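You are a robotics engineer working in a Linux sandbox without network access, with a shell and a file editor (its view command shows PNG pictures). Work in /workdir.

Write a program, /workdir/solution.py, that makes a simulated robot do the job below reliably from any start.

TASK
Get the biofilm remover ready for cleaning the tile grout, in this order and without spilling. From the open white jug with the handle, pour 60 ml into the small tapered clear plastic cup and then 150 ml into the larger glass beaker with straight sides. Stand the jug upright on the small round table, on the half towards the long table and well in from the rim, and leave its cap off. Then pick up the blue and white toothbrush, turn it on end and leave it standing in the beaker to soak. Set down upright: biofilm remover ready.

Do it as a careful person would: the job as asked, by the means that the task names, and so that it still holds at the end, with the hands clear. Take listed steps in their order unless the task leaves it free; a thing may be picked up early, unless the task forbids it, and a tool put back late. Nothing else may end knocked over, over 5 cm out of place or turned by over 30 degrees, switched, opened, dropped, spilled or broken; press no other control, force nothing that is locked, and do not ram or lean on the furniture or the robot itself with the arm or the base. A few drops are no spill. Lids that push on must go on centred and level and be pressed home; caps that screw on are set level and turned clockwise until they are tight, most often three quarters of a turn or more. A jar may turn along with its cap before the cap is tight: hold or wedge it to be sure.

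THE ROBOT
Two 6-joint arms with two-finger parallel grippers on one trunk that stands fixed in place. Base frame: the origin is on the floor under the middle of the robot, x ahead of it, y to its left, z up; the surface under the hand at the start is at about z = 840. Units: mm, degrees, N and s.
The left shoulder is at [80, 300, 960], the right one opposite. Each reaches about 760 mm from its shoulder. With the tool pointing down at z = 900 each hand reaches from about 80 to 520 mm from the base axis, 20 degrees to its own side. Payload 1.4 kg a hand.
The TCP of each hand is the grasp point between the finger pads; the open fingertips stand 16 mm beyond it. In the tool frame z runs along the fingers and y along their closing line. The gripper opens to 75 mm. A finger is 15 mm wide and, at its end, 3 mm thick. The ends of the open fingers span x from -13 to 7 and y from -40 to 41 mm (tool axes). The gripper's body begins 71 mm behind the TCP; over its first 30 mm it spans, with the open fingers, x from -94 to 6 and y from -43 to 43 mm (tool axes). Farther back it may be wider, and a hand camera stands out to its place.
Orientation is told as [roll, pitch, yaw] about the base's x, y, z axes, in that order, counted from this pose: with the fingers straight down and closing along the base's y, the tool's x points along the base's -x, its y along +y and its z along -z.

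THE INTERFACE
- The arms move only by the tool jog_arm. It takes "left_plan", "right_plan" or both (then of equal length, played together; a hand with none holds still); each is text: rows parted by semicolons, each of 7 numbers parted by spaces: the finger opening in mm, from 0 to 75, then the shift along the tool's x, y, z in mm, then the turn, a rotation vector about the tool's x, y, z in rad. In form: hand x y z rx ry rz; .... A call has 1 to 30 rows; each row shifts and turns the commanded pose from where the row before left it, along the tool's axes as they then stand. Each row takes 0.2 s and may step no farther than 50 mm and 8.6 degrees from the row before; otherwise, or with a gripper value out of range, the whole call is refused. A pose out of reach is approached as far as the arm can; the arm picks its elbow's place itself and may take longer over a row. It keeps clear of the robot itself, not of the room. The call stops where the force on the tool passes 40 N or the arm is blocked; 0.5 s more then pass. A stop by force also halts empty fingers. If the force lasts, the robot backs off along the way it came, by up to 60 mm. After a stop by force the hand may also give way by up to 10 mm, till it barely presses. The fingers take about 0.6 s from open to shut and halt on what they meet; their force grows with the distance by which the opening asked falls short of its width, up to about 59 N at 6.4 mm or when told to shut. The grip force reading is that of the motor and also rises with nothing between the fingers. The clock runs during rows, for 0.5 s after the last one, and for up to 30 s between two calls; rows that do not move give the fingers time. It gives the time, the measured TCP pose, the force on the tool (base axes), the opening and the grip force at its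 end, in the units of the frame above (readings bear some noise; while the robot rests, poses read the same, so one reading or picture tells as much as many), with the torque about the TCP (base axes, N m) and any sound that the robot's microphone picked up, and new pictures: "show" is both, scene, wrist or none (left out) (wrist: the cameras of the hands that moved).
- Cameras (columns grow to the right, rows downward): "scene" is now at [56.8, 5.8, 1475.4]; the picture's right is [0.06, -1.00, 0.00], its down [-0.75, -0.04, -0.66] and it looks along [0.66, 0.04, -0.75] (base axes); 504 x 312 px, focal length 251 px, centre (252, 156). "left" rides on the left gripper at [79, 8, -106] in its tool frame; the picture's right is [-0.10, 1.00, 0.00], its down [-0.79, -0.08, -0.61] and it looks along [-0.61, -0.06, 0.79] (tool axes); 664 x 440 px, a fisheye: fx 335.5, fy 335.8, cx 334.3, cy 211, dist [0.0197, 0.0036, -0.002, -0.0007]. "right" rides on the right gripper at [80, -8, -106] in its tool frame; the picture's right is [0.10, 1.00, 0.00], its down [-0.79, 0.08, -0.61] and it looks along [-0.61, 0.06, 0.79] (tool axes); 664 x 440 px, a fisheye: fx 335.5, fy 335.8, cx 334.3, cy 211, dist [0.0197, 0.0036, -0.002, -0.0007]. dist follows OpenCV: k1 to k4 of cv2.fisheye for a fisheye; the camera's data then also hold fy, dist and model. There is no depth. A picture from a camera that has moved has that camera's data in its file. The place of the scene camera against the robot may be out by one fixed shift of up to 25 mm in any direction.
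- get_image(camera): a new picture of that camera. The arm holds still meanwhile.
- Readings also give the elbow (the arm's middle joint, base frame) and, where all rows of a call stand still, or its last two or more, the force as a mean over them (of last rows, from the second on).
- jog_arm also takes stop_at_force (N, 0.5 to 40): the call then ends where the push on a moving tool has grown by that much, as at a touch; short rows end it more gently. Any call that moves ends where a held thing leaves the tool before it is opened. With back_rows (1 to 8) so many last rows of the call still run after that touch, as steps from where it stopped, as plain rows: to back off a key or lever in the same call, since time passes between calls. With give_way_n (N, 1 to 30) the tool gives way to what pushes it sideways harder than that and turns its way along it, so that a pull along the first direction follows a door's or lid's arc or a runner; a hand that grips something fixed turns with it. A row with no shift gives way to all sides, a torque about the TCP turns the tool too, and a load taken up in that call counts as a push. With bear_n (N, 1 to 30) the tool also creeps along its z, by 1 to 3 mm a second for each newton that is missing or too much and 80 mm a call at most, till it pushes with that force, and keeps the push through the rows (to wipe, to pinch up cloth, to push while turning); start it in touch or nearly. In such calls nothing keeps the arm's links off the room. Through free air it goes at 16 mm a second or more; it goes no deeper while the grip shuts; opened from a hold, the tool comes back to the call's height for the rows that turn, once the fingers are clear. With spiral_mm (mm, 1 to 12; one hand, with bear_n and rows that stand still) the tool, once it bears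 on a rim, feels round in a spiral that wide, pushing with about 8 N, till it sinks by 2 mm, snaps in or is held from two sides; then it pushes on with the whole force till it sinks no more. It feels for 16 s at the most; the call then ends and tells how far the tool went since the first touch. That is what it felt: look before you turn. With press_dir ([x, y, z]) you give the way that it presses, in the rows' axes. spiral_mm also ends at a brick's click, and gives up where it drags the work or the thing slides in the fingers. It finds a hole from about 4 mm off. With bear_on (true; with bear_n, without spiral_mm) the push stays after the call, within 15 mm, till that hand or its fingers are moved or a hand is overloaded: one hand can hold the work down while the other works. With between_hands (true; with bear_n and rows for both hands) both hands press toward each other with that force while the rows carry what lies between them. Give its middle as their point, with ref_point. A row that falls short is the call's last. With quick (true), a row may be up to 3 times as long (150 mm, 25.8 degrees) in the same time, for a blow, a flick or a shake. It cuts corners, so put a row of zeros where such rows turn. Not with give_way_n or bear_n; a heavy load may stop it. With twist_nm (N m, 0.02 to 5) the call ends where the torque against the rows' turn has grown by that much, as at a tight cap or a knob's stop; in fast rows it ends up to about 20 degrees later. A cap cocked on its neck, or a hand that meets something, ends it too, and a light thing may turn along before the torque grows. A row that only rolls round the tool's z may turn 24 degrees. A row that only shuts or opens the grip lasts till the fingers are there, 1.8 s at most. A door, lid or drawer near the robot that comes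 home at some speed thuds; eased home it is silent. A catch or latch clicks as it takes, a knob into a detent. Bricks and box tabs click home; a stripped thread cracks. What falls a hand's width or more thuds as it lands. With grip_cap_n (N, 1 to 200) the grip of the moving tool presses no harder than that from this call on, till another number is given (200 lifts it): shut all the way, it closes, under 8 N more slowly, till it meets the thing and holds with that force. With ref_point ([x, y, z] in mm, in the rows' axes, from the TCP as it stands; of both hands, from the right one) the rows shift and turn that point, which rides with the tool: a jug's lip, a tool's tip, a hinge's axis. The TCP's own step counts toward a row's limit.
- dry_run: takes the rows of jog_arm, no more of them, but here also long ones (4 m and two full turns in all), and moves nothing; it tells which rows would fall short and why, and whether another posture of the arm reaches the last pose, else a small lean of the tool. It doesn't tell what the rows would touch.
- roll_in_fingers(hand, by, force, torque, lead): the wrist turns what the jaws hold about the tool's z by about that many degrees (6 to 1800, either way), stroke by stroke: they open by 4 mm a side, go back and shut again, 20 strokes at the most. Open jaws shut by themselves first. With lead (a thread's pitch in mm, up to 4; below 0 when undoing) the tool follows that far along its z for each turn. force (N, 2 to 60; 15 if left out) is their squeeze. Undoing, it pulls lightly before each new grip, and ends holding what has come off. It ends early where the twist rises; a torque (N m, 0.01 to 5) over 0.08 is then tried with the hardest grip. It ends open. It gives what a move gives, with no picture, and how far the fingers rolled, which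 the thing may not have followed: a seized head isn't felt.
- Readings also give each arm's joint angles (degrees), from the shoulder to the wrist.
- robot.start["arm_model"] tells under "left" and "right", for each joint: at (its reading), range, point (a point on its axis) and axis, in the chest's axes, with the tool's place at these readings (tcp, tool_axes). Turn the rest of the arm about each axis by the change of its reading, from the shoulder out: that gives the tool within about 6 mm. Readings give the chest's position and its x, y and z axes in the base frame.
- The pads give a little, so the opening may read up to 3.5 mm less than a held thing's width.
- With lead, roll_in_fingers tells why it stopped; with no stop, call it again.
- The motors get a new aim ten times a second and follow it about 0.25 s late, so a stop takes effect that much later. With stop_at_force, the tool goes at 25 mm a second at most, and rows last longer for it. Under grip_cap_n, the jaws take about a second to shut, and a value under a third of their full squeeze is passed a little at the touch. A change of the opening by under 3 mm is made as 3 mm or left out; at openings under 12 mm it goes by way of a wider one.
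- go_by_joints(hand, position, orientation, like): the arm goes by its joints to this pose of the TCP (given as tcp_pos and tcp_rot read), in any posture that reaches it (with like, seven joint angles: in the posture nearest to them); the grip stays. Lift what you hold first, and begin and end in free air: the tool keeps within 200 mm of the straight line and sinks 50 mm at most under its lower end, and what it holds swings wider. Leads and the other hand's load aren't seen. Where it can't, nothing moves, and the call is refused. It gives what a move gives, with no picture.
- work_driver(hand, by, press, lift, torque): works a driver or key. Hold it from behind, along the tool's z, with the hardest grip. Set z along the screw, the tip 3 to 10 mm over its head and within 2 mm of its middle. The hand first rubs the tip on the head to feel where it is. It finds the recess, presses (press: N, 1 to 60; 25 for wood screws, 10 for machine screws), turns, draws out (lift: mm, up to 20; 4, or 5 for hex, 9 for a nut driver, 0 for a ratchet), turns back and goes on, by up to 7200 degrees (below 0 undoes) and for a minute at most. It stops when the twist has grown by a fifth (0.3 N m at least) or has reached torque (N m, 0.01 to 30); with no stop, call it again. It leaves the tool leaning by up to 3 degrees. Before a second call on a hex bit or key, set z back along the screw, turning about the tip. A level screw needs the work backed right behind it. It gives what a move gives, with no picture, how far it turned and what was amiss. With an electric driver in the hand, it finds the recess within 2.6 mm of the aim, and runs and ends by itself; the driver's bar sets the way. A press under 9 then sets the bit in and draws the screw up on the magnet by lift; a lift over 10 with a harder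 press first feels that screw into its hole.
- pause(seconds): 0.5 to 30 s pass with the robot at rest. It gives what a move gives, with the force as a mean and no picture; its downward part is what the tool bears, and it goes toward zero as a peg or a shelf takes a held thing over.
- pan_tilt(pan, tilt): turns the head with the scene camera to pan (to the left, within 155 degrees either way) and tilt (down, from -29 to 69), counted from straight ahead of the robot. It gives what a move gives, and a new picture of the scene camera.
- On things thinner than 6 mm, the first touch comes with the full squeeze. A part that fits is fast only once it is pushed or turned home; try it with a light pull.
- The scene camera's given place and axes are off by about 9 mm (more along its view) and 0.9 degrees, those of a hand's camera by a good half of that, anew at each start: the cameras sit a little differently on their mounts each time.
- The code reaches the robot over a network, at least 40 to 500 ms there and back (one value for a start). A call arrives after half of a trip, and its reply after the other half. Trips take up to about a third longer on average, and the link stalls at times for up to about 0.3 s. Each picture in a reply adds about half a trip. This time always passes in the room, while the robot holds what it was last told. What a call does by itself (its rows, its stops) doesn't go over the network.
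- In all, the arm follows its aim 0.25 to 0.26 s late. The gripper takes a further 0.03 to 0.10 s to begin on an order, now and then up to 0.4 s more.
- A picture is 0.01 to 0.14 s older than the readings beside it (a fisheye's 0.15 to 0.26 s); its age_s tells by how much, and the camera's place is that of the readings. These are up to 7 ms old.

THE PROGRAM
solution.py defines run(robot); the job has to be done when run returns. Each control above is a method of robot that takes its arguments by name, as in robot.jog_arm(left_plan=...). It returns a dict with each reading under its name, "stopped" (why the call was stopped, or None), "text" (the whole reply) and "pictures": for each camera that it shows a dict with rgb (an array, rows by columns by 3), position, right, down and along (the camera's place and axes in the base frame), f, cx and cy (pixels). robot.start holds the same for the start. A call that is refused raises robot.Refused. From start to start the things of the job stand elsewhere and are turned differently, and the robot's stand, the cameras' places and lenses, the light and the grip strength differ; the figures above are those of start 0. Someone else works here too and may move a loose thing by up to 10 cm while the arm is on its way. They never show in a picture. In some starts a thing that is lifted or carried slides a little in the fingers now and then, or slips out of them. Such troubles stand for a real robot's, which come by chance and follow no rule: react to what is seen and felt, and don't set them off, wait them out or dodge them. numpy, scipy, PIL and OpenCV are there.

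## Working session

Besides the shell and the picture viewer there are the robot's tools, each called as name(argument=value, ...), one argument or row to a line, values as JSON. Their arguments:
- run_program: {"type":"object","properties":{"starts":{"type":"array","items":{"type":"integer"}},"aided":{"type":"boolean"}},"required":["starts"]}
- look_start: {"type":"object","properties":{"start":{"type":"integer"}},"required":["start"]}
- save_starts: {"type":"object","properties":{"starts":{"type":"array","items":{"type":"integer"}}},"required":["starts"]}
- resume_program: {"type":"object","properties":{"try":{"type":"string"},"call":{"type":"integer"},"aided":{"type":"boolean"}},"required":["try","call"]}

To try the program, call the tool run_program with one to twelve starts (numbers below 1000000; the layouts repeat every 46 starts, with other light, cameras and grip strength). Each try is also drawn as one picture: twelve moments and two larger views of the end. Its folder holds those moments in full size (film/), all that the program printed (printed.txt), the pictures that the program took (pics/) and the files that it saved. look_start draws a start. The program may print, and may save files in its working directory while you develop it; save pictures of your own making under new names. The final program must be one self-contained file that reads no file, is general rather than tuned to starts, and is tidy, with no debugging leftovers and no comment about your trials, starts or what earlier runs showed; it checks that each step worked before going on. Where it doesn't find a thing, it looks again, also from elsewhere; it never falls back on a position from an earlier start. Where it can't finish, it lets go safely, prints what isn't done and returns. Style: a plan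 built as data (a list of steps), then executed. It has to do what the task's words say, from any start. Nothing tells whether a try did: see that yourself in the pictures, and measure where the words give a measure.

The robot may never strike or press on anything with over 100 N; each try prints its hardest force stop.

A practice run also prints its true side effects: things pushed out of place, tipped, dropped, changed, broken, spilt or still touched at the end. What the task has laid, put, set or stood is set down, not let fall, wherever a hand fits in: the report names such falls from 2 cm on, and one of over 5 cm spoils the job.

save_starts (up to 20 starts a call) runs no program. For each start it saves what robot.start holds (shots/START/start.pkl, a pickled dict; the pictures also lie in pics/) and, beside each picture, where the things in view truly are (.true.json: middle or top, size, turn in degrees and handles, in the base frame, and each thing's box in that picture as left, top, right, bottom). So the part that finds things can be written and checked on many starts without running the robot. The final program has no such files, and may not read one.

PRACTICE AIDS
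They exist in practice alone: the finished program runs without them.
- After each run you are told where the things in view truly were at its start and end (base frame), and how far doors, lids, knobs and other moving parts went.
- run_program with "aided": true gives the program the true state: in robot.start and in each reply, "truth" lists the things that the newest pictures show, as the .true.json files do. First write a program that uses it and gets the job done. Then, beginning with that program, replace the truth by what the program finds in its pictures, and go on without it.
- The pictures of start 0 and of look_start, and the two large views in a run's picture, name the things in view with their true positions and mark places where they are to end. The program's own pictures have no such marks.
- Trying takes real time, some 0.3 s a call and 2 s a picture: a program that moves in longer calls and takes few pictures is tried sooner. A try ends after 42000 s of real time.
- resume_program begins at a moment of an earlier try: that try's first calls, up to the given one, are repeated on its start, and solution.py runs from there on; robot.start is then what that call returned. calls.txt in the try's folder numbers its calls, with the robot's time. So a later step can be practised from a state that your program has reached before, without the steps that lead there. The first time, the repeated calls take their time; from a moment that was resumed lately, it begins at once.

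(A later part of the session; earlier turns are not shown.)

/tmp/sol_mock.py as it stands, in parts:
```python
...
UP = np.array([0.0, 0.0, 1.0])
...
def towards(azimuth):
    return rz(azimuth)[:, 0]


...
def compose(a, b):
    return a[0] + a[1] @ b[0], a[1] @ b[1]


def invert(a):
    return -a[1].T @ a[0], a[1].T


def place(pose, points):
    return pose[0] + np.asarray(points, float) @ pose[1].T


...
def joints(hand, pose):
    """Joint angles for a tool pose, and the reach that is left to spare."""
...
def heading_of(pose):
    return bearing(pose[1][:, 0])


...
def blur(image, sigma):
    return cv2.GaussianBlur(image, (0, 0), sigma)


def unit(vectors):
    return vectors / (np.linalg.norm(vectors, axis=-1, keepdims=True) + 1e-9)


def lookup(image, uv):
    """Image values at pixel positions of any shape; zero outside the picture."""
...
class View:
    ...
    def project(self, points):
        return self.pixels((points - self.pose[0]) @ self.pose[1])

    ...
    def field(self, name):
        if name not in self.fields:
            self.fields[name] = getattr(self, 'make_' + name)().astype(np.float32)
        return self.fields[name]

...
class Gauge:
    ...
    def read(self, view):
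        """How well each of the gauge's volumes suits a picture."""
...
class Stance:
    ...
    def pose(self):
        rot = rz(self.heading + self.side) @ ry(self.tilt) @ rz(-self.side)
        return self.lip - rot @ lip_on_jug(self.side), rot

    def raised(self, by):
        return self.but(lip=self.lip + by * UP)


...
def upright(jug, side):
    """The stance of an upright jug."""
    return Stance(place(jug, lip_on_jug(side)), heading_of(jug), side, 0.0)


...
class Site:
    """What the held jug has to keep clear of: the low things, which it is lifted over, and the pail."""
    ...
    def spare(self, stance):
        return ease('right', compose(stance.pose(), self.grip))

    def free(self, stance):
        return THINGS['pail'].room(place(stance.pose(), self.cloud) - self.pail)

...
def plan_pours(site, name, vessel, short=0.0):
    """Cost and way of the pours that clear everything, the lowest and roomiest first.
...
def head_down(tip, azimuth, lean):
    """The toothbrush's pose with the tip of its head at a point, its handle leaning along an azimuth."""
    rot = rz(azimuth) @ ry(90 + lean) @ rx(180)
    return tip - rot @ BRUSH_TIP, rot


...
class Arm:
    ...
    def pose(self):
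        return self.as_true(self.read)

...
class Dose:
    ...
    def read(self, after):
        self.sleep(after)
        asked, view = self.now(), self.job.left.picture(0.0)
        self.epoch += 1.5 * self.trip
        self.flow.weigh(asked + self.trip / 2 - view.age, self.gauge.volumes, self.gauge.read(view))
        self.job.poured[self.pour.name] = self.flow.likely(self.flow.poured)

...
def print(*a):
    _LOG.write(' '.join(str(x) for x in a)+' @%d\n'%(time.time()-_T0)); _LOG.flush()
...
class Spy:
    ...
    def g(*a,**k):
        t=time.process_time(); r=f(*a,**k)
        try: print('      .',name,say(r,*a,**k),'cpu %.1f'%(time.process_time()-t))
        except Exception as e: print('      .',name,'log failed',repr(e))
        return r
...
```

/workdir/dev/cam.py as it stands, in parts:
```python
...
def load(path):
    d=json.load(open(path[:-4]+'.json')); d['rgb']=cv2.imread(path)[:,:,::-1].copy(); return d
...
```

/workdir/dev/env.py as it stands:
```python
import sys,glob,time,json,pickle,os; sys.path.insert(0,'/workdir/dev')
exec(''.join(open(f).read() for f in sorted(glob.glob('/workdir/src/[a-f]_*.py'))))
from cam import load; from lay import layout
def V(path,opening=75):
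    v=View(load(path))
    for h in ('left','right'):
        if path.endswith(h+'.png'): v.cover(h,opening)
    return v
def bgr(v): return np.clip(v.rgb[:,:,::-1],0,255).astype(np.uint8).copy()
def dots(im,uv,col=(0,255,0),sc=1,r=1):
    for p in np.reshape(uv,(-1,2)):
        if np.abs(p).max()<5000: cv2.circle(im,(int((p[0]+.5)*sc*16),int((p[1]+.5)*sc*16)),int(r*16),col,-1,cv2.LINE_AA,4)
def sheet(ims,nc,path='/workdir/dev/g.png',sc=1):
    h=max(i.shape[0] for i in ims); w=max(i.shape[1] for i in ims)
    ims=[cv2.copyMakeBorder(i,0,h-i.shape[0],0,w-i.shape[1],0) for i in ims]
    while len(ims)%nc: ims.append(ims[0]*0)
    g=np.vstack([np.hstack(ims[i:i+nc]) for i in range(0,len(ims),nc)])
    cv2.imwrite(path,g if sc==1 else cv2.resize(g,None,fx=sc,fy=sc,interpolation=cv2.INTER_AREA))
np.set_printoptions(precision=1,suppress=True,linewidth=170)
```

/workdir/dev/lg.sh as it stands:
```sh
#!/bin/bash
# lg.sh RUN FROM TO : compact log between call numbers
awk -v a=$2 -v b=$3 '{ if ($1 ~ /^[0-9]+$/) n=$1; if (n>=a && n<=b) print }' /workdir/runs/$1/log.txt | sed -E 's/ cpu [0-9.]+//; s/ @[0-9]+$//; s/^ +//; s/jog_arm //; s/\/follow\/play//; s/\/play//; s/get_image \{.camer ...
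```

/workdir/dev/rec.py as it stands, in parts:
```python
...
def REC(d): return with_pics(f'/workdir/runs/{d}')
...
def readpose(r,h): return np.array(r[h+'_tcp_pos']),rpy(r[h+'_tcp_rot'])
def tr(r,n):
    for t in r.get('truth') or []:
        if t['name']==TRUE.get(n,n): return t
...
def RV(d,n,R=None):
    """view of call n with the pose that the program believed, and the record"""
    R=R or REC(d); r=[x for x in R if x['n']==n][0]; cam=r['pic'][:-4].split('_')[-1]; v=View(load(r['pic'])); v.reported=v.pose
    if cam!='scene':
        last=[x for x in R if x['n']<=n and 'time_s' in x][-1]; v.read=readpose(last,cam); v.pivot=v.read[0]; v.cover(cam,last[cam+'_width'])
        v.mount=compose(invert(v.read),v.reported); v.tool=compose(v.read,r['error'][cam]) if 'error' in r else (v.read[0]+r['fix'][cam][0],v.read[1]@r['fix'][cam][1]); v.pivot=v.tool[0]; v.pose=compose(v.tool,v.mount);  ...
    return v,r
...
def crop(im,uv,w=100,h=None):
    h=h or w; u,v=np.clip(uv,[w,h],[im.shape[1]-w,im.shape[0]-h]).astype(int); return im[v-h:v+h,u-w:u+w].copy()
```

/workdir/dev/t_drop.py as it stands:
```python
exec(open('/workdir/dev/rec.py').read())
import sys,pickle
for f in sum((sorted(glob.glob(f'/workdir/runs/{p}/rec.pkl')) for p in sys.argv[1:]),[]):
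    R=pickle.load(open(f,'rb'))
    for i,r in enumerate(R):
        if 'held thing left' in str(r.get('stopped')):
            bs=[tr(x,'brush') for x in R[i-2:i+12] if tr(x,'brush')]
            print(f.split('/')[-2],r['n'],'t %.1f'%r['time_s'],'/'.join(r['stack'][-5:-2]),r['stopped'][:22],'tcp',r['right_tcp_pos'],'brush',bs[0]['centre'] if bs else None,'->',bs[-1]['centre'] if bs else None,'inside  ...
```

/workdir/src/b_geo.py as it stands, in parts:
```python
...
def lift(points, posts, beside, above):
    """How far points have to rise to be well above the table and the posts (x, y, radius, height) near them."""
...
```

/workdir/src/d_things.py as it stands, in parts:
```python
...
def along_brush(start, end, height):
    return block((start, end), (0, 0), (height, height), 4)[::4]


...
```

```bash
cd /workdir; sed -n 60,100p src/d_things.py; sed -n 158,410p src/d_things.py
```

```text
            free &= np.any(sides[:, 0] * offs[..., 1] - sides[:, 1] * offs[..., 0] < -0.3, axis=1)
        samples.append(np.c_[points, unit(after - before)][free])
    return np.vstack(samples)


class Thing:
    """A shape: its edges and colour marks as an eye sees them, and the posts (x, radius, height) that bound it."""
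    round, coloured, posts, sure, weight, step = True, False, (), 0.3, 1.0, 7.0

    def outline(self, eye):
        return np.zeros((0, 6))

    def marks(self, eye):
        return []


class Vessel(Thing):
    """A clear round vessel; its rim and foot both show all round."""
    sure, step = 0.2, 4.0

    def __init__(self, foot, rim, height, wall, floor):
        self.foot, self.radius, self.height, self.wall, self.floor = foot, rim, height, wall, floor
        self.rim, self.base = loop(ring(rim, height, count=32)), loop(ring(foot, 1.0, count=20))
        self.posts = [(0, rim + 1.5, height)]

    def outline(self, eye):
        sides = cone_sides(eye, 0, (self.foot, 2), (self.radius - 0.8, self.height - 2), 4.5)
        return np.vstack([self.rim, self.base, sides])

    def marks(self, eye):
        return [('red', np.vstack([ring(self.foot / 2, 0, count=4), [[0, 0, self.height / 3]]]), -0.15)]

    def inner(self, z):
        return self.foot + (self.radius - 0.8 - self.foot) * z / self.height - self.wall

    def volume(self, z):
        low, high = self.inner(self.floor), self.inner(z)
        return np.pi * (z - self.floor) * (low * low + low * high + high * high) / 3000


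class Pail(Thing):

class Brush(Thing):
    """The toothbrush's frame lies on the table under its middle, with x towards the head."""
    round, coloured, posts, sure, weight = False, True, [(x, 11, 17) for x in range(-85, 86, 17)], 1.15, 0.35
    shaft = np.vstack([tube([(-88, 0, 4.5), (-10, 0, 4.5)], 6.3), tube([(10, 0, 3.5), (60, 0, 3.5)], 3.8)])

    def outline(self, eye):
        return flanks(self.shaft, eye)[0]

    def marks(self, eye):
        white = np.vstack([along_brush(-92, -76, 7), along_brush(3, 19, 7)])
        return [('blue', along_brush(-71, -2, 7), 1.2), ('blue', white, -0.6), ('red', along_brush(25, 90, 7), -0.3),
                ('blue', block((-60, -10), (-17, 17), (2, 2), 40), -0.8)]


class HeldBrush(Thing):
    """The toothbrush as it hangs from the fingers, which hide the middle of its blue grip."""
    round, coloured, sure = False, True, 0.9
    shaft = np.vstack([tube([(a, 0, r), (b, 0, r)], r, 5.0) for a, b, r in ((-22, -2, 5.0), (2, 28, 3.8), (28, 66, 2.9))])

    def outline(self, eye):
        return flanks(self.shaft, eye)[0]

    def marks(self, eye):
        aside = 13 * unit(np.cross([1, 0, 0], eye))
        return [('blue', along_brush(-22, -3, 4.5), 0.7), ('blue', along_brush(-68, -55, 4.5), 0.3),
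                ('blue', along_brush(3, 22, 3.5), -0.6), ('red', along_brush(30, 90, 3), -0.3),
                ('blue', np.vstack([along_brush(-22, -3, 4.5) + side * aside for side in (-1, 1)]), -0.5)]


class Glimpse(Thing):
    """As much of a thing as a picture would show, were the thing at a pose; `share` is how much that is."""

    def __init__(self, view, thing, pose):
        eye = place(invert(pose), view.pose[0])
        outline = thing.outline(eye)
        shown = lookup(view.open, view.project(place(pose, outline[:, :3]))) > 0.9
        self.shown, self.share = outline[shown], shown.mean()
        self.colours = thing.marks(eye) if thing.coloured else []

    def outline(self, eye):
        return self.shown

    def marks(self, eye):
        return self.colours


THINGS = {'pail': Pail(), 'jug': Jug(), 'brush': Brush(), 'cap': Cap(),
          'beaker': Vessel(34.5, 35.5, 95.0, 1.5, 2.0), 'cup': Vessel(22.0, 29.5, 68.0, 0.8, 1.5)}


def posts_of(name, pose):
    return [(*place(pose, [x, 0, 0])[:2], radius, height) for x, radius, height in THINGS[name].posts]


# ---------------------------------------------------------------- finding things

def likeness(view, thing, positions, rotations, sigma, alike=False):
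    """How well a picture shows a thing in each of many poses; `alike` if the poses differ only a little."""
    eyes = np.einsum('nji,nj->ni', rotations, view.pose[0] - positions)
    sides = np.zeros(len(eyes)) if alike else np.round(np.arctan2(eyes[:, 1], eyes[:, 0]) * 5)
    origins, axes = (positions - view.pose[0]) @ view.pose[1], rotations.transpose(0, 2, 1) @ view.pose[1]
    origins, axes, scores = origins.astype(np.float32), axes.astype(np.float32), np.zeros(len(eyes))
    for side in np.unique(sides):
        chosen = np.nonzero(sides == side)[0]
        eye = np.median(eyes[chosen], axis=0)
        outline, marks = thing.outline(eye).astype(np.float32), thing.marks(eye)
        for part in np.array_split(chosen, len(chosen) // 3000 + 1):
            if len(outline):
                points = origins[part, None] + outline[:, :3] @ axes[part]
                uv = view.pixels(points)
                way = unit(view.pixels(points + outline[:, 3:] @ axes[part]) - uv)
                edges = lookup(view.edges(sigma), uv)
                scores[part] += np.mean(edges[..., 0] * (way[..., 1] ** 2 - way[..., 0] ** 2)
                                        - edges[..., 1] * 2 * way[..., 0] * way[..., 1], axis=1)
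            for colour, points, weight in marks:
                uv = view.pixels(origins[part, None] + points.astype(np.float32) @ axes[part])
                scores[part] += weight * np.mean(lookup(view.field(colour), uv) * lookup(view.open, uv), axis=1)
    return scores


def standing(sets):
    """Poses on the table from rows of x, y and heading."""
    return np.c_[sets[:, :2], np.full(len(sets), TABLE)], turn(sets[:, 2:3] * UP)


def sharpness(view, position, step):
    """The blur of the edges, in pixels, that suits a search in steps of so many mm."""
    pixels = 0.45 * step * view.focal[0] / np.linalg.norm(position - view.pose[0])
    return min((1.0, 1.5, 2.2, 3.2, 4.5), key=lambda sigma: abs(sigma - pixels))


def search(views, thing, spots, headings, step):
    """The pose on the table, from among spots and headings, that the pictures show best, and its score."""
    middle = on_table(spots.mean(0))

    def score(sets, step, alike=False):
        total = 0.0
        for view in views:
            if thing.round:
                off = view.pose[0][:2] - sets[:, :2]
                sets = np.c_[sets[:, :2], np.degrees(np.arctan2(off[:, 1], off[:, 0]))]
            total = total + likeness(view, thing, *standing(sets), sharpness(view, middle, step), alike)
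        return total / len(views)

    sets = np.vstack([np.c_[spots[:, :2], np.full(len(spots), heading)] for heading in headings])
    scores, found = score(sets, step), []
    for _ in range(5):
        best = sets[np.argmax(scores)]
        scores[(np.hypot(*(sets - best)[:, :2].T) < 2.5 * step) & (np.abs(wrap(sets[:, 2] - best[2])) < 35)] = -9
        best = refine(lambda s: score(s, step, True), best, (step / 2, step / 2, 6), 3, 80)[0]
        found.append(refine(lambda s: score(s, 0, True), best, (step / 4, step / 4, 3), 5, 80))
    best, value = max(found, key=lambda one: one[1])
    return (on_table(best), rz(best[2])), value


def locate(views, thing, pose, point, doubt, lean):
    """The pose near a given one that the pictures show best, and its score.

    A point of the thing may be off by `doubt` along the thing's axes, and the thing turned about it by `lean`.
    """
    spread = np.r_[np.broadcast_to(doubt, 3), np.broadcast_to(lean, 3)]
    glimpses = [Glimpse(view, thing, pose) for view in views]
    if min(len(glimpse.shown) for glimpse in glimpses) < 12:
        return pose, 0.0

    def poses(sets):
        turns = turn(sets[:, 3:])
        return place(pose, point + sets[:, :3] - turns @ point), pose[1] @ turns

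    def score(sets, step):
        fits = [likeness(view, glimpse, *poses(sets), sharpness(view, place(pose, point), step), True)
                for view, glimpse in zip(views, glimpses)]
        return np.mean(fits, axis=0) - 0.006 * np.square(sets / spread).sum(1)

    step, found = spread[:3].max() / 2, []
    sets = np.random.default_rng(0).standard_normal((2500, 6)) * spread * [1.3, 1.3, 1.3, 0.7, 0.7, 0.7]
    scores = score(sets, step)
    for _ in range(5):
        best = sets[np.argmax(scores)]
        scores[np.linalg.norm((sets - best)[:, :3], axis=1) < 1.5 * step] = -9
        best = refine(lambda s: score(s, step), best, spread / 2.5, 4, 120)[0]
        found.append(refine(lambda s: score(s, 0), best, spread / 6, 7, 120))
    best = max(found, key=lambda one: one[1])[0]
    glimpses = [Glimpse(view, thing, [part[0] for part in poses(best[None])]) for view in views]
    best, value = refine(lambda s: score(s, 0), best, spread / 10, 6, 120)
    return tuple(part[0] for part in poses(best[None])), value


def nudge(view, thing, pose, doubt):
    """The pose on the table, a few mm from a given one, that a picture shows best, and its score."""
    def score(sets, step):
        far = np.square((sets[:, :2] - pose[0][:2]) / doubt).sum(1)
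        return likeness(view, thing, *standing(sets), sharpness(view, pose[0], step), True) - 0.006 * far

    best = np.r_[pose[0][:2], heading_of(pose)]
    for step, spread in ((doubt, doubt), (0, doubt / 3)):
        best, value = refine(lambda s: score(s, step), best, (spread, spread, 0.01 if thing.round else spread / 2), 4, 96)
    return (on_table(best), rz(best[2])), value


def fuse(sightings, doubt):
    """The shift that agrees best with sightings (shift, line of sight, doubt across it, doubt along it)."""
    weight, total = np.eye(3) / doubt ** 2, np.zeros(3)
    for shift, sight, across, along in sightings:
        deep = np.outer(unit(sight), unit(sight))
        one = (np.eye(3) - deep) / across ** 2 + deep / along ** 2
        weight, total = weight + one, total + one @ shift
    return np.linalg.solve(weight, total)


def in_sight(view, name, places):
    """The share of a thing that lies in a picture and is not hidden by the jug or the pail."""
    points = place(places[name], [(x, 0, k * high) for x, _, high in THINGS[name].posts for k in (0.05, 0.5, 0.95)])
    solid = [post for other in {'jug', 'pail'} & set(places) - {name} for post in posts_of(other, places[other])]
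    rays = view.pose[0] + (points - view.pose[0])[:, None] * np.linspace(0, 0.92, 40)[:, None]
    return np.mean((lookup(view.open, view.project(points)) > 0.5) & ~within(rays, solid).any(1))


def match(view, places, sets, spread):
    """The camera's pose with which its picture fits the known things best, and the score of the fit.

    The search starts from rows of a turn about the camera's pivot and a shift, each of about `spread`.
    """
    names, spread = [name for name in places if in_sight(view, name, places) > 0.3], np.array(spread) + 1e-3

    def score(sets, step):
        total, back = -0.02 * np.square(sets / spread).sum(1), turn(-sets[:, :3])
        for name in names:
            position, rot = places[name]
            positions = view.pivot + np.einsum('nij,nj->ni', back, position - view.pivot - sets[:, 3:])
            total += THINGS[name].weight * likeness(view, THINGS[name], positions, back @ rot,
                                                    sharpness(view, position, step), True)
        return total

    best = sets[np.argmax(score(sets, 8))]
    for step, share in ((8, 0.4), (4, 0.2)):
        best, value = refine(lambda s: score(s, step), best, share * spread, 4, 96)
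    return (view.pivot + turn(best[:3]) @ (view.pose[0] - view.pivot) + best[3:], turn(best[:3]) @ view.pose[1]), value


def match_level(view, places):
    """Like match, for a camera that is only out along the table."""
    shifts = block((-40, 40), (-40, 40), (0, 0), 5)[::2]
    return match(view, places, np.c_[0 * shifts, shifts], (0, 0, 0, 15, 15, 0))


def register(view, table, places):
    """Sets a camera's pose right by the planks and the known things; returns how well each of the two then fits."""
    start, levelled = view.pose, plank_poses(view, table, 3.5)
    swings = block((-9, 9), (-9, 9), (0, 0), 0.9)[::2] @ np.array([start[1][:, 0], UP, UP])
    pose, value = match(view, places, np.c_[swings, 0 * swings], (3.5, 3.5, 3.5, 10, 10, 7))
    fits = [(start, 0.0, 0.0)]
    if value > 0.7:
        view.pose = pose
        fits.append((pose, 0.0, value))
        levelled += plank_poses(view, table, 1.5)
    for view.pose, flat in levelled:
        pose, value = match_level(view, places)
        fits.append((pose if value > 0.6 else view.pose, flat, value))
    view.pose, flat, value = max(fits, key=lambda fit: 0.7 * fit[1] ** 2 + max(fit[2], 0.6))
    return flat, value


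def find_table(view):
    """The small table's pose from the scene camera: a red oval that runs into the long table at one end."""
    red = blur(view.field('red'), 1.5)
    rim = ring(1.0, 0.0, count=48) * np.r_[OVAL, 0]
    free = rim[rim[:, 0] < 0.4 * OVAL[0]]
    outward = unit(free / np.r_[OVAL, 1] ** 2)
    beyond = block((LONG_TABLE_EDGE + 100, LONG_TABLE_EDGE + 400), (0, 500), (0, 0), 150)

    def score(sets, band):
        positions, rotations = standing(sets)
        eyes = np.einsum('nji,nj->ni', rotations, view.pose[0] - positions)
        edge = free - 22 * UP * (np.sum((eyes[:, None] - free) * outward, axis=2, keepdims=True) > 0)

        def redness(points):
            return lookup(red, view.project(positions[:, None] + points @ rotations.transpose(0, 2, 1))).mean(1)

        return (redness(edge - band * outward) - redness(edge + band * outward)
                + 0.3 * redness(0.6 * rim) + 0.3 * redness(beyond))

    sets = block((350, 1100), (-700, 500), (0, 0), 35)[::2]
    sets = np.vstack([sets + [0, 0, heading] for heading in range(0, 360, 20)])
    best = refine(lambda s: score(s, 25), sets[np.argmax(score(sets, 35))], (25, 25, 12))[0]
    heading = plank_heading(view, (on_table(best), rz(best[2]))) - PLANK_SKEW
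    view.pose = next((pose for pose, _ in plank_poses(view, (on_table(best), rz(heading)), 1.2)), view.pose)
    for band, reach in ((30, 90), (16, 40), (8, 20)):
        sets = block((-reach, reach), (-reach, reach), (0, 0), band / 5)[::2] + [best[0], best[1], heading]
        scores = score(sets, band)
        best = sets[scores > scores.max() - 0.02].mean(0)
    return (on_table(best), rz(heading)), scores.max()
```

```bash
cd /workdir; grep -n "##" runs/032_start135/log.txt | grep -v "LIP\|READ\|WATCH" | cut -c1-160 | tail -22; n=$(grep -B3 "does not stand in" runs/032_start135/log.txt | head -4); echo "$n" | cut -c1-200; echo; grep -n "##" runs/032_start95/log.txt | grep -v "LIP\|READ\|WATCH" | cut -c1-160 | head -40
```

```text
61:## pour ('cup', 60.0) @186
76:      . prepare ## PLAN cup side 90 heading 4 lip z 94 onset 76.3 grip [-16.7  -2.6 115.7] cpu 3.5 @213
142:      . tip ## TIP 70.4 got 70.0 trip 0.26 true 71.1 lip ahead/aside/z [ 3.   5.6 99.3] cpu 0.1 @1263
147:      . tip ## TIP 74.0 got 74.4 trip 0.26 true 76.1 lip ahead/aside/z [ 2.   6.3 84.5] cpu 0.2 @1535
154:      . tip ## TIP 75.9 got 75.4 trip 0.26 true 76.9 lip ahead/aside/z [ 2.2  6.9 84.2] cpu 0.1 @1855
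159:      . tip ## TIP 77.0 got 77.2 trip 0.26 true 78.2 lip ahead/aside/z [ 1.   7.2 84.5] cpu 0.2 @2122
166:      . tip ## TIP 67.2 got 68.0 trip 0.26 true 69.2 lip ahead/aside/z [  2.4   4.5 106.2] cpu 0.1 @2463
198:## pour ('beaker', 150.0) @2804
213:      . prepare ## PLAN beaker side 85 heading -12 lip z 121 onset 76.7 grip [-16.9  -2.5 123.6] cpu 4.0 @2827
279:      . tip ## TIP 67.4 got 67.2 trip 0.30 true 68.3 lip ahead/aside/z [  6.6   3.1 144. ] cpu 0.0 @2916
284:      . tip ## TIP 71.2 got 70.9 trip 0.30 true 72.2 lip ahead/aside/z [  4.6   2.8 118.1] cpu 0.1 @2981
289:      . tip ## TIP 74.9 got 75.2 trip 0.30 true 76.1 lip ahead/aside/z [  3.4   3.2 117.3] cpu 0.1 @3201
296:      . tip ## TIP 78.1 got 78.6 trip 0.30 true 79.3 lip ahead/aside/z [  3.8   1.1 119.9] cpu 0.2 @3519
303:      . tip ## TIP 80.0 got 80.3 trip 0.30 true 81.1 lip ahead/aside/z [  3.7   2.4 121. ] cpu 0.1 @3868
332:      . tip ## TIP 70.3 got 71.3 trip 0.30 true 72.2 lip ahead/aside/z [  5.    5.3 121.5] cpu 0.2 @4988
364:## stand_jug () @5552
404:## take_brush () @5622
452:## soak_brush () @5786
510:## TROUBLE the toothbrush does not stand in the beaker @5949
550:## TROUBLE the toothbrush is out of reach @6027
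590:## TROUBLE the toothbrush is out of reach @6096
594:## END @6105
203 t=305.2 jog_arm right follow/steer/play [577.3, -64.1, 985.4] w 50.2 F [6.2, 2.6, 0.3]  @5945
204 get_image {'camera': 'left'} soak_brush/g/brush_stands/picture @5949
      . brush_stands False cpu 0.1 @5949
## TROUBLE the toothbrush does not stand in the beaker @5949

1:## survey () @0
27:## take_jug () @90
103:## pour ('cup', 60.0) @261
104:## TROUBLE there is no way to pour into the cup @264
106:## TROUBLE there is no place to stand the jug @272
175:## TROUBLE there is no way to pour into the cup @420
177:## TROUBLE there is no place to stand the jug @427
257:      . prepare ## PLAN cup side 90 heading 4 lip z 94 onset 76.3 grip [-14.7  -5.7 133.7] cpu 2.8 @598
329:      . tip ## TIP 70.0 got 70.3 trip 0.19 true 69.1 lip ahead/aside/z [ 5.   2.7 99.2] cpu 0.1 @1153
334:      . tip ## TIP 74.3 got 74.4 trip 0.19 true 73.3 lip ahead/aside/z [ 4.9  2.4 94.5] cpu 0.1 @1348
339:      . tip ## TIP 78.4 got 79.0 trip 0.19 true 78.0 lip ahead/aside/z [ 7.4  4.2 79.3] cpu 0.1 @1512
346:      . tip ## TIP 80.7 got 80.3 trip 0.19 true 79.1 lip ahead/aside/z [ 5.2  3.8 79.7] cpu 0.1 @1807
355:      . tip ## TIP 81.4 got 81.7 trip 0.19 true 80.1 lip ahead/aside/z [ 4.6  2.3 84.2] cpu 0.1 @2137
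360:      . tip ## TIP 71.7 got 71.8 trip 0.19 true 71.1 lip ahead/aside/z [  4.4   1.7 112.2] cpu 0.1 @2371
392:## pour ('beaker', 150.0) @2815
403:      . prepare ## PLAN beaker side 85 heading -13 lip z 121 onset 76.7 grip [-15.5  -6.6 136.2] cpu 3.5 @2835
469:      . tip ## TIP 70.7 got 70.0 trip 0.19 true 69.2 lip ahead/aside/z [  3.9   1.3 118.8] cpu 0.1 @3527
474:      . tip ## TIP 74.0 got 74.9 trip 0.19 true 74.3 lip ahead/aside/z [  3.1   0.8 116.9] cpu 0.1 @3722
479:      . tip ## TIP 78.9 got 78.9 trip 0.19 true 78.2 lip ahead/aside/z [  4.2  -0.5 120.7] cpu 0.1 @3931
486:      . tip ## TIP 80.9 got 81.2 trip 0.19 true 81.1 lip ahead/aside/z [  4.3   0.3 114.4] cpu 0.2 @4248
495:      . tip ## TIP 82.3 got 82.4 trip 0.19 true 82.1 lip ahead/aside/z [  2.6  -2.1 120.6] cpu 0.1 @4593
502:      . tip ## TIP 83.4 got 83.4 trip 0.19 true 83.1 lip ahead/aside/z [  3.8  -2.4 119.3] cpu 0.1 @4853
509:      . tip ## TIP 73.4 got 73.1 trip 0.19 true 73.0 lip ahead/aside/z [  4.5   0.6 120.6] cpu 0.2 @5207
541:## stand_jug () @5597
581:## take_brush () @5665
630:## soak_brush () @5817
642:## DROPPED @5874
693:## DROPPED @5976
765:## DROPPED @6149
865:## park () @6429
869:## END @6445
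```

```bash
cd /workdir; python3 dev/t_drop.py '032*' 2>&1 | tail -50 | cut -c1-200
```

```text
032_start105 33 t 85.6 take_jug/twist_jug/follow stopped in row 9 (righ tcp [619.1, -147.8, 1052.8] brush [557.0, -110.0, 848.0] -> [557.0, -110.0, 848.0] inside 109 grip None w 31.0 54.3
032_start131 58 t 130.3 _move2/move/<genexpr> stopped (right hand):  tcp [676.3, -111.3, 1074.0] brush [516.0, -49.0, 848.0] -> [516.0, -49.0, 848.0] inside 183 grip None w None None
032_start92 228 t 265.2 take_brush/grasp_brush/follow stopped in row 4 (righ tcp [505.6, -55.2, 886.9] brush [516.0, -49.0, 848.0] -> [507.0, -53.0, 848.0] inside 20 grip [-2. -0. 15.] w 11.7 22.5
032_start95 278 t 426.8 poise_brush/carry_brush/follow stopped in row 11 (rig tcp [572.1, -317.8, 967.5] brush [518.0, -247.0, 876.0] -> [593.0, -303.0, 848.0] inside 109 grip [-29.  -0.  16.] w None 
032_start95 299 t 477.2 take_brush/grasp_brush/follow stopped in row 4 (righ tcp [594.9, -293.6, 891.7] brush [593.0, -303.0, 848.0] -> [585.0, -308.0, 848.0] inside 140 grip [-25.  -0.  17.] w 13.3 2
032_start95 333 t 563.2 take_brush/grasp_brush/follow stopped in row 4 (righ tcp [515.7, -234.2, 891.8] brush [523.0, -256.0, 848.0] -> [510.0, -262.0, 848.0] inside 62 grip [-31.  -0.  18.] w 14.3 20
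032_start99 225 t 340.5 take_brush/grasp_brush/follow stopped in row 4 (righ tcp [479.2, -296.3, 891.1] brush [483.0, -318.0, 848.0] -> [469.0, -323.0, 848.0] inside 96 grip [-32.  -0.  18.] w 14.4 21
032_start99 263 t 444.0 take_brush/grasp_brush/follow stopped in row 4 (righ tcp [456.1, -268.6, 892.5] brush [470.0, -289.0, 848.0] -> [456.0, -296.0, 848.0] inside 64 grip [-32.  -0.  18.] w 14.4 21
```

```bash
cd /workdir; ls runs/032_start135/pics | grep -n "20[0-9]_"; dev/lg.sh 032_start95 28 60 170 | grep -v "nudge\|search" | head -70
```

```text
177:200_right.json
178:200_right.png
179:204_right.json
180:204_right.png
28 t=68.4 right settle/steer [638.3, -134.1, 1055.9] w 51.7 
29 t=69.3 right settle/steer [637.8, -133.6, 1048.8] w 51.7 
30 IMG right twist_jug/g/close_look/picture
. locate jug 0.60 moved [0.2 7.6 1.6] turn [0.9 0.5 1.4]
. close_look True offset [-1.3 -6.6 0.5]
31 t=71.5 right follow/steer [667.4, -95.4, 1032.6] w 51.7 
32 t=72.3 right settle/steer [667.2, -96.6, 1029.9] w 51.7 
33 t=73.7 right twist_jug/grip [669.2, -96.4, 1031.8] w 34.8 
34 t=75.3 right follow/steer [686.9, -91.4, 1034.2] w 34.6 
35 t=76.2 right follow/steer [686.4, -89.8, 1034.4] w 34.6 
36 t=78.0 right twist_jug/grip [686.6, -90.2, 1034.5] w 57.7 
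37 t=79.2 right follow/steer [646.6, -101.0, 1051.9] w 57.7 
38 t=81.9 right travel/steer [567.1, -219.0, 1026.4] w 74.6 
39 IMG right see/look_at/look/picture
. register 0.99 2.48 turn [3.9 4.4 -4.9] shift [-6. 1.5 1.7]
. find jug True err [-0.9 0.4] -1
40 t=86.7 right travel/steer [619.8, -237.2, 979.1] w 74.6 
41 t=87.5 right follow/steer [623.4, -236.1, 977.7] w 74.6 
42 IMG right grasp_jug/g/close_look/picture
. locate jug 0.65 moved [2.4 11.2 -0.4] turn [-1.7 0.5 1. ]
. close_look True offset [-3.7 -11.4 -0.2]
43 t=89.6 right follow/steer [638.0, -199.3, 953.7] w 74.6 
44 IMG right grasp_jug/g/close_look/picture
. locate jug 0.76 moved [-1.5 -1.3 -0.1] turn [-0.5 0.3 -0.5]
. close_look True offset [-2. -10.1 -0.3]
45 t=91.2 right settle/steer [638.4, -200.4, 950.9] w 74.6 
46 t=92.0 right settle/steer [637.7, -200.5, 949.9] w 74.6 
47 t=93.6 right follow/steer [665.5, -133.4, 960.1] w 74.6 
48 t=95.1 right grasp_jug/grip [669.1, -134.3, 961.5] w 60.6 
49 IMG right grasp_jug/g/see_load/picture
. locate jug 0.74 moved [-4.3 3.3 -5.7] turn [1.4 -0.3 -0.2]
. see_load True grip [-18.5 -5.3 116. ] pivot [-0.3 14.4 0.1]
50 t=96.6 go_by_joints right <genexpr>/turn_joints/jump [676.1, -134.9, 1005.5] w 60.6 
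51 IMG right carry/g/see_load/picture
. locate jug 0.78 moved [0.2 -0.7 -5.4] turn [0.8 -0.2 -0.4]
. see_load True grip [-17.7 -5. 121.4] pivot [-0.6 15.3 0.5]
## pour ('cup', 60.0)
## TROUBLE there is no way to pour into the cup
52 t=99.7 left travel/steer [308.1, 375.2, 1029.0] w 74.9 
## TROUBLE there is no place to stand the jug
53 t=101.8 go_by_joints right <genexpr>/turn_joints/jump [676.0, -138.6, 989.8] w 60.6 
54 t=102.7 go_by_joints right <genexpr>/turn_joints/jump [680.7, -138.1, 977.4] w 60.6 
55 t=103.5 go_by_joints right <genexpr>/turn_joints/jump [682.4, -135.9, 965.9] w 60.6 
56 t=104.4 go_by_joints right <genexpr>/turn_joints/jump [681.6, -135.4, 965.0] w 60.6 
57 t=105.2 go_by_joints right <genexpr>/turn_joints/jump [681.2, -137.0, 962.8] w 60.6 
58 t=106.1 go_by_joints right put_down/release_jug/jump [681.2, -137.0, 962.2] w 60.6 
59 t=107.5 right leave_jug/grip [681.2, -136.8, 962.4] w 74.6 
60 t=109.5 right follow/steer [639.1, -232.2, 979.6] w 74.6 
```

```bash
cd /workdir; cat > /tmp/a.py <<'E'
exec(open('/workdir/dev/rec.py').read())
np.set_printoptions(precision=1,suppress=True,linewidth=200)
R=REC('032_start135')
ims=[]
for r in R:
    if 196<=r['n']<=206 and r.get('pic'): print(r['n'],r['pic'],r['stack'])
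v,r=RV('032_start135',204,R)
im=np.array(load(r['pic'])['rgb']).copy()
beaker=r['places']['beaker'][0]
poses = [head_down(beaker - out * towards(azimuth) + 3 * UP, azimuth, lean) for azimuth in range(0, 360, 6) for out, lean in ((28, 32), (14, 25), (0, 18))]
grips = np.array([place(pose, along_brush(-66, -20, 4)) for pose in poses])
print(lookup(blur(v.field('blue'), 2.5), v.project(grips)).mean(1).max(), tr(r,'brush'), beaker)
im2=im.copy(); dots(im2,v.project(grips.reshape(-1,3)[::7]),(0,255,0),1,.7)
b=np.clip(v.field('blue')*255,0,255).astype(np.uint8)
cv2.imwrite('dev/g.png',np.hstack([im,im2])[:,:,::-1])
R=REC('032_start95'); r=[x for x in R if x['n']==52][0]
pl,grip=r['places'],r['grip']; site=Site(pl,grip)
rd=readpose(r,'right'); off,tw=r['fix']['right']; jug=compose((rd[0]+off,rd[1]@tw),invert(grip))
print({k:p[0] for k,p in pl.items()}, jug[0], heading_of(jug))
st=upright(jug,90); print('free',site.free(st),'spare',site.spare(st))
plans=plan_pours(site,'cup',pl['cup'][0]); print(len(plans))
E
python3 /tmp/a.py 2>&1 | tail -60; sed -n 100,118p src/d_things.py
```

```text
204 /workdir/runs/032_start135/pics/235_left.png ['attempt', 'soak_brush', 'g', 'brush_stands', 'picture']
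0.18015422 {'name': 'toothbrush', 'centre': [669.0, 12.0, 931.0], 'size': [190.0, 15.0, 17.0], 'yaw': -126.0, 'tilt': 62, 'foot_top_z': [843.0, 1019.0], 'handles': [[682.0, 30.0, 963.0]]} [668.2   3.2 840. ]
{'pail': array([ 895.7, -208. ,  840. ]), 'brush': array([586.9, -46.8, 840. ]), 'cap': array([ 661. , -298.8,  840. ]), 'beaker': array([690.5,  36.2, 840. ]), 'cup': array([741.9, -42.3, 840. ])} [ 681.  -124.7  883.9] 65.81323630877263
free 85.92103329836269 spare 18.22189561156381
81
class Pail(Thing):
    posts, sure, step = [(0, 116, 190)], 0.42, 12.0
    lid, base = loop(ring(106, 188.5, count=48), 14), loop(ring(89, 1, count=40), 14)
    bands = np.vstack([loop(ring(radius, z, count=48), 14) for radius, z in ((106, 156), (102, 137))])

    def outline(self, eye):
        top = self.lid if eye[2] > 210 else facing(self.lid, eye)
        return np.vstack([top, facing(self.bands, eye), facing(self.base, eye),
                          cone_sides(eye, 0, (90, 4), (99, 128), 10)])

    def marks(self, eye):
        return [('pale', np.vstack([ring(90, 182), ring(80, 110), ring(75, 15)]), 0.3)]

    def room(self, points):
        """Least distance from the tapering pail of points in its frame."""
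        radius = np.interp(points[:, 2], [0, 125, 150], [90, 100, 108])
        return np.min(np.maximum(np.hypot(points[:, 0], points[:, 1]) - radius, points[:, 2] - 190))
```

View /workdir/dev/g.png

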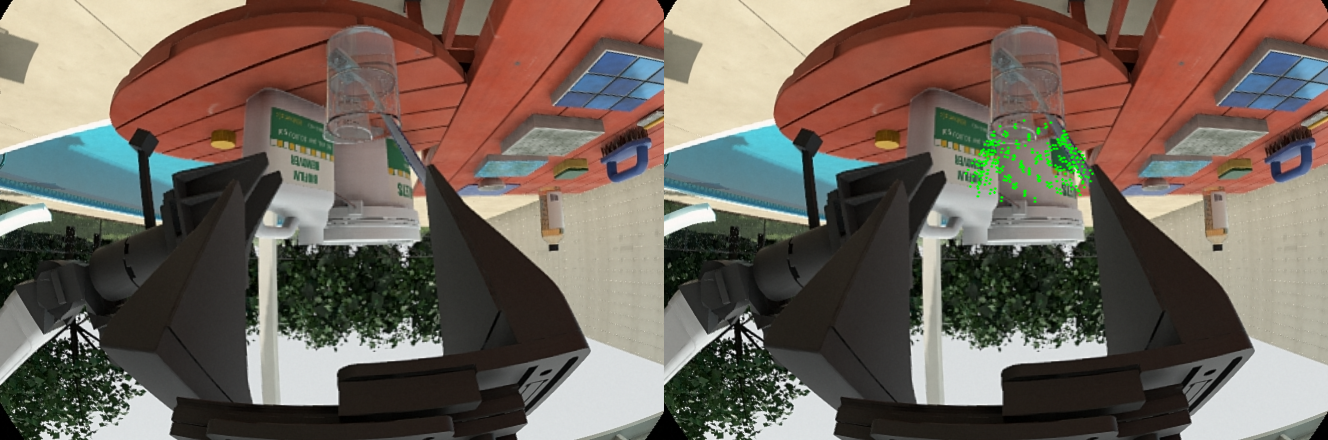

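```bash
cd /workdir; grep -n "def field" -A22 src/c_vis.py; cat > /tmp/a.py <<'E'
exec(open('/workdir/dev/rec.py').read())
import glob,os
np.set_printoptions(precision=2,suppress=True,linewidth=200)
def sc(v,beaker):
    poses = [head_down(beaker - out * towards(azimuth) + 3 * UP, azimuth, lean) for azimuth in range(0, 360, 6) for out, lean in ((28, 32), (14, 25), (0, 18))]
    grips = np.array([place(pose, along_brush(-66, -20, 4)) for pose in poses])
    return lookup(blur(v.field('blue'), 2.5), v.project(grips)).mean(1).max()
pos,neg=[],[]
for d in sorted(glob.glob('runs/03[0-2]*')):
    d=d[5:]
    try: R=REC(d)
    except Exception as e: continue
    rs=[r for r in R if 'brush_stands' in r.get('stack',[]) and r.get('pic')]
    ws=[r for r in R if 'watch' in r.get('stack',[]) and r.get('pic') and r.get('brush_grip') is not None]
    if not rs or not ws: continue
    try:
        v,r=RV(d,rs[0]['n'],R); pos.append(sc(v,r['places']['beaker'][0]))
        v,r=RV(d,ws[0]['n'],R); neg.append(sc(v,r['places']['beaker'][0]))
    except Exception as e: print(d,e)
print(np.sort(pos)); print(np.sort(neg))
E
python3 /tmp/a.py 2>&1 | tail -60
```

```text
70:    def field(self, name):
71-        if name not in self.fields:
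72-            self.fields[name] = getattr(self, 'make_' + name)().astype(np.float32)
73-        return self.fields[name]
74-
75-    def make_smooth(self):
76-        return blur(self.rgb, 0.7)
77-
78-    def make_red(self):
79-        r, g, _ = cv2.split(self.field('smooth'))
80-        return np.clip(((r - g) / (r + g + 12) - 0.12) / 0.16, 0, 1)
81-
82-    def make_blue(self):
83-        r, g, b = cv2.split(blur(self.rgb, 0.6))
84-        return np.clip((b - np.maximum(r, g)) / (b + r + 12) / 0.14, 0, 1)
85-
86-    def make_yellow(self):
87-        r, g, b = cv2.split(blur(self.rgb, 0.6))
88-        return np.clip(((g - b) / (g + b + 12) - 0.22) / 0.15, 0, 1) * (r > g)
89-
90-    def make_green(self):
91-        r, g, b = cv2.split(blur(self.rgb, 0.6))
92-        return np.clip(((g - np.maximum(r, b)) / (g + r + 12) - 0.04) / 0.08, 0, 1)
[0.01 0.18 0.27 0.43 0.5  0.59 0.61 0.62 0.64 0.72 0.81 0.87 0.89 0.93 0.94 0.95 0.96 0.96 0.97 0.97 0.97 0.97 0.98 0.98 0.98 0.98 0.98 0.98 1.  ]
[0.   0.   0.01 0.03 0.04 0.05 0.06 0.07 0.07 0.08 0.08 0.09 0.09 0.09 0.09 0.09 0.09 0.1  0.11 0.12 0.13 0.13 0.14 0.14 0.15 0.16 0.17 0.21 0.35]
```

```bash
cd /workdir; cat > /tmp/a.py <<'E'
exec(open('/workdir/dev/rec.py').read())
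import glob,os
np.set_printoptions(precision=2,suppress=True,linewidth=200)
def sc(v,beaker):
    poses = [head_down(beaker - out * towards(azimuth) + 3 * UP, azimuth, lean) for azimuth in range(0, 360, 3) for out, lean in ((28, 32), (28,28), (14, 25), (0, 18))]
    grips = np.array([place(pose, along_brush(-66, -20, 4)) for pose in poses])
    aside = 14*unit(np.cross(grips[:,-1]-grips[:,0], grips[:,0]-v.pose[0]))[:,None]
    f=blur(v.field('blue'), 1.5)
    m=lambda p: lookup(f, v.project(p)).mean(1)
    a=m(grips); b=np.maximum(m(grips+aside),m(grips-aside)); c=np.minimum(m(grips+aside),m(grips-aside))
    return a.max(),(a-b).max(),(a-(b+c)/2).max()
pos,neg,ims=[],[],[]
for d in sorted(glob.glob('runs/03[0-2]*')+glob.glob('runs/02[6-9]*')):
    d=d[5:]
    try: R=REC(d)
    except Exception as e: continue
    rs=[r for r in R if 'brush_stands' in r.get('stack',[]) and r.get('pic')]
    ws=[r for r in R if 'watch' in r.get('stack',[]) and r.get('pic') and r.get('brush_grip') is not None]
    if not rs or not ws: continue
    try:
        v,r=RV(d,rs[0]['n'],R); pos.append(sc(v,r['places']['beaker'][0]))
        if pos[-1][1]<0.4: print(d,np.round(pos[-1],2),tr(r,'brush')); ims.append(crop(np.array(load(r['pic'])['rgb']),v.project(r['places']['beaker'][0]+90*UP),110))
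        v,r=RV(d,ws[0]['n'],R); neg.append(sc(v,r['places']['beaker'][0]))
    except Exception as e: print(d,e)
print(np.sort(pos,0).T[:,:14]); print(np.sort(neg,0).T[:,-14:])
cv2.imwrite('dev/g.png',np.hstack(ims)[::-1,::-1,::-1])
E
python3 /tmp/a.py 2>&1 | tail -60
```

```text
028_start27 [0.19 0.19 0.19] {'name': 'toothbrush', 'centre': [608.0, 95.0, 927.0], 'size': [190.0, 15.0, 17.0], 'yaw': 22.0, 'tilt': 122, 'foot_top_z': [842.0, 1012.0], 'handles': [[593.0, 89.0, 961.0]]}
031_start80 [0.01 0.   0.  ] {'name': 'toothbrush', 'centre': [565.0, 287.0, 7.0], 'size': [190.0, 15.0, 17.0], 'yaw': -89.0, 'tilt': 84, 'foot_top_z': [-2.0, 17.0], 'handles': [[560.0, 325.0, 7.0]]}
032_start131 [0.31 0.3  0.31] {'name': 'toothbrush', 'centre': [634.0, 48.0, 931.0], 'size': [190.0, 15.0, 17.0], 'yaw': -124.0, 'tilt': 62, 'foot_top_z': [843.0, 1019.0], 'handles': [[646.0, 65.0, 963.0]]}
032_start135 [0.22 0.22 0.22] {'name': 'toothbrush', 'centre': [669.0, 12.0, 931.0], 'size': [190.0, 15.0, 17.0], 'yaw': -126.0, 'tilt': 62, 'foot_top_z': [843.0, 1019.0], 'handles': [[682.0, 30.0, 963.0]]}
[[0.01 0.19 0.22 0.31 0.58 0.65 0.7  0.77 0.78 0.79 0.8  0.87 0.88 0.91]
 [0.   0.19 0.22 0.3  0.55 0.65 0.68 0.76 0.77 0.77 0.79 0.8  0.87 0.88]
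 [0.   0.19 0.22 0.31 0.56 0.65 0.68 0.76 0.77 0.78 0.8  0.87 0.87 0.88]]
[[0.11 0.12 0.12 0.13 0.13 0.14 0.14 0.15 0.15 0.16 0.17 0.21 0.21 0.41]
 [0.07 0.08 0.08 0.08 0.08 0.08 0.09 0.09 0.09 0.1  0.11 0.11 0.12 0.19]
 [0.09 0.09 0.09 0.09 0.1  0.1  0.1  0.1  0.1  0.11 0.11 0.12 0.12 0.29]]
```

View /workdir/dev/g.png

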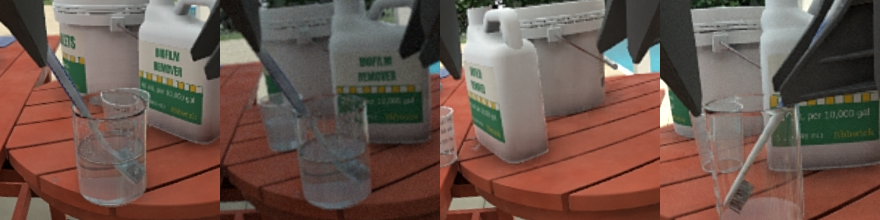

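```bash
cd /workdir; cat src/b_geo.py | sed -n 1,108p; cat > /tmp/a.py <<'E'
exec(open('/workdir/dev/rec.py').read())
np.set_printoptions(precision=1,suppress=True,linewidth=200)
R=REC('032_start95'); r=[x for x in R if x['n']==52][0]
pl,grip=r['places'],r['grip']; site=Site(pl,grip)
rd=readpose(r,'right'); off,tw=r['fix']['right']; jug=compose((rd[0]+off,rd[1]@tw),invert(grip))
st=upright(jug,90)
for h in (0,20,40,60,80): 
    s=st.raised(h); p=compose(s.pose(),grip); print(h,site.spare(s),joints('right',p), lift(place(s.pose(),site.cloud),site.low,22.,28.))
E
python3 /tmp/a.py 2>&1 | tail -60
```

```text
# ---------------------------------------------------------------- shapes

def block(x, y, z, step=16.0):
    axes = [np.linspace(a, b, int(abs(b - a) / step) + 2) for a, b in (x, y, z)]
    return np.stack(np.meshgrid(*axes), -1).reshape(-1, 3)


def ring(radius, z, x=0.0, count=16):
    angle = (np.arange(count) + 0.5) * 2 * np.pi / count
    return np.c_[x + radius * np.cos(angle), radius * np.sin(angle), np.full(count, float(z))]


def rounded(inset, z, count=16):
    """The jug's section, a rectangle with round corners, so far inside its full size."""
    corner = 15.0 - inset / 2
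    points = ring(corner, z, count=count)
    return points + np.sign(points) * [63.5 - inset - corner, 31.7 - inset - corner, 0]


# The small table's frame lies in the middle of its oval top, with x towards the long table.
OVAL = np.array([345.0, 250.0])
LONG_TABLE_EDGE = 260.0


def inside(table, points):
    """About how far points lie within the small table's rim."""
    local = place(invert(table), points)[..., :2]
    size = np.linalg.norm(local / OVAL, axis=-1) + 1e-9
    return (1 - size) * size / (np.linalg.norm(local / OVAL ** 2, axis=-1) + 1e-12)


# The jug's frame stands in the middle of its foot, with x towards the spout.
NECK = np.array([39.4, 0.0, 196.0])
NECK_RADIUS = 17.9
JUG_BODY = np.vstack([rounded(0, z) for z in np.linspace(0, 135, 10)])
JUG_CLOUD = np.vstack([JUG_BODY] + [block((-32, 32), (y, y), (0, 135)) for y in (-32, 32)]
                      + [ring(r, z, NECK[0]) for r, z in ((23, 160), (NECK_RADIUS, 175), (NECK_RADIUS, 196))]
                      + [block((-60, 12), (-8, 8), (150, 190))])
JUG_MASS_CENTRE = np.array([0.0, 0.0, 55.0])
JUG_FOOT = JUG_CLOUD[JUG_CLOUD[:, 2] == 0]
BRUSH_TIP = np.array([95.0, 0.0, 4.0])
BRUSH_CLOUD = np.c_[np.linspace(-95, 95, 12), np.zeros(12), np.full(12, 5.0)]
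HAND_BODY = np.vstack([block((-94, 7), (-44, 44), (-101, -71), 24), block((-78, -10), (-34, 34), (-240, -101), 24),
                       block((7, 60), (-12, 12), (-118, -98), 24), block((60, 100), (-22, 22), (-126, -90), 24)])
WIDE_OPEN, NECK_OPENING, BRUSH_OPENING = 75.0, 52.0, 38.0


def hand_cloud(opening):
    """Points on the fingers, the gripper's body and its camera, in the tool's frame."""
    fingers = [[x, side * (opening / 2 + 3 + 19 * t), 16 - 87 * t] for t in np.linspace(0, 1, 7)
               for x in np.linspace(-13 - 81 * t, 7, 6) for side in (-1, 1)]
    return np.vstack([fingers, HAND_BODY])


HAND_CLOUD = hand_cloud(62.0)


def arm_cloud(hand, pose):
    """Points on the hand and around the forearm."""
    _, points, _ = chain(hand, joints(hand, pose)[0])
    line = np.vstack([np.linspace(points[2], points[3], 10), np.linspace(points[3], points[4], 3)])
    return np.vstack([place(pose, HAND_CLOUD)] + [line + 38 * way for way in np.r_[np.eye(3), -np.eye(3)]])


def lift(points, posts, beside, above):
    """How far points have to rise to be well above the table and the posts (x, y, radius, height) near them."""
    below = np.zeros(len(points))
    for x, y, radius, height in posts:
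        near = (points[:, 0] - x) ** 2 + (points[:, 1] - y) ** 2 < (radius + beside) ** 2
        below[near] = np.maximum(below[near], height)
    return np.max(TABLE + below + above - points[:, 2])


def room(points, posts):
    """Least distance of the points from the posts, sideways or above."""
    posts = np.reshape(posts, (-1, 4))
    beside = np.hypot(points[:, :1] - posts[:, 0], points[:, 1:2] - posts[:, 1]) - posts[:, 2]
    return np.min(np.maximum(beside, points[:, 2:] - TABLE - posts[:, 3]), initial=300.0)


def within(points, posts):
    """Whether each point lies in one of the posts."""
    posts, high = np.reshape(posts, (-1, 4)), points[..., 2:] - TABLE
    near = np.linalg.norm(points[..., None, :2] - posts[:, :2], axis=-1) < posts[:, 2]
    return np.any(near & (high > 0) & (high < posts[:, 3]), axis=-1)


def shifted(pose, by):
    return pose[0] + by, pose[1]


def backed(pose, distance):
    return shifted(pose, -distance * pose[1][:, 2])


def heading_of(pose):
    return bearing(pose[1][:, 0])


def flat_on_table(pose):
    return on_table(pose[0]), rz(heading_of(pose))


def radial(point):
    """Azimuth of a point as seen from the right shoulder."""
    return bearing(point[:2] - ARM_BASE['right'][:2])
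0 18.22189561156381 (array([  1.9,  55. ,  44.3,  23. , -60.4, -29.2]), 18.22189561156381) 51.699584104994756
20 10.989549620743958 (array([  1.9,  56.2,  37.5,  28.6, -60.4, -29.2]), 10.989549620743958) 31.699584104994756
40 3.0791507894838333 (array([  1.9,  59.6,  26.3,  36.4, -60.4, -29.2]), 3.0791507894838333) 11.699584104994756
60 -5.4784571137971625 (array([  1.9,  63.7,  13.8,  44.8, -60.4, -29.2]), -5.4784571137971625) -8.300415895005244
80 -14.6519749786587 (array([  1.9,  61.7,  13.8,  46.7, -60.4, -29.2]), -14.6519749786587) -28.300415895005244
```

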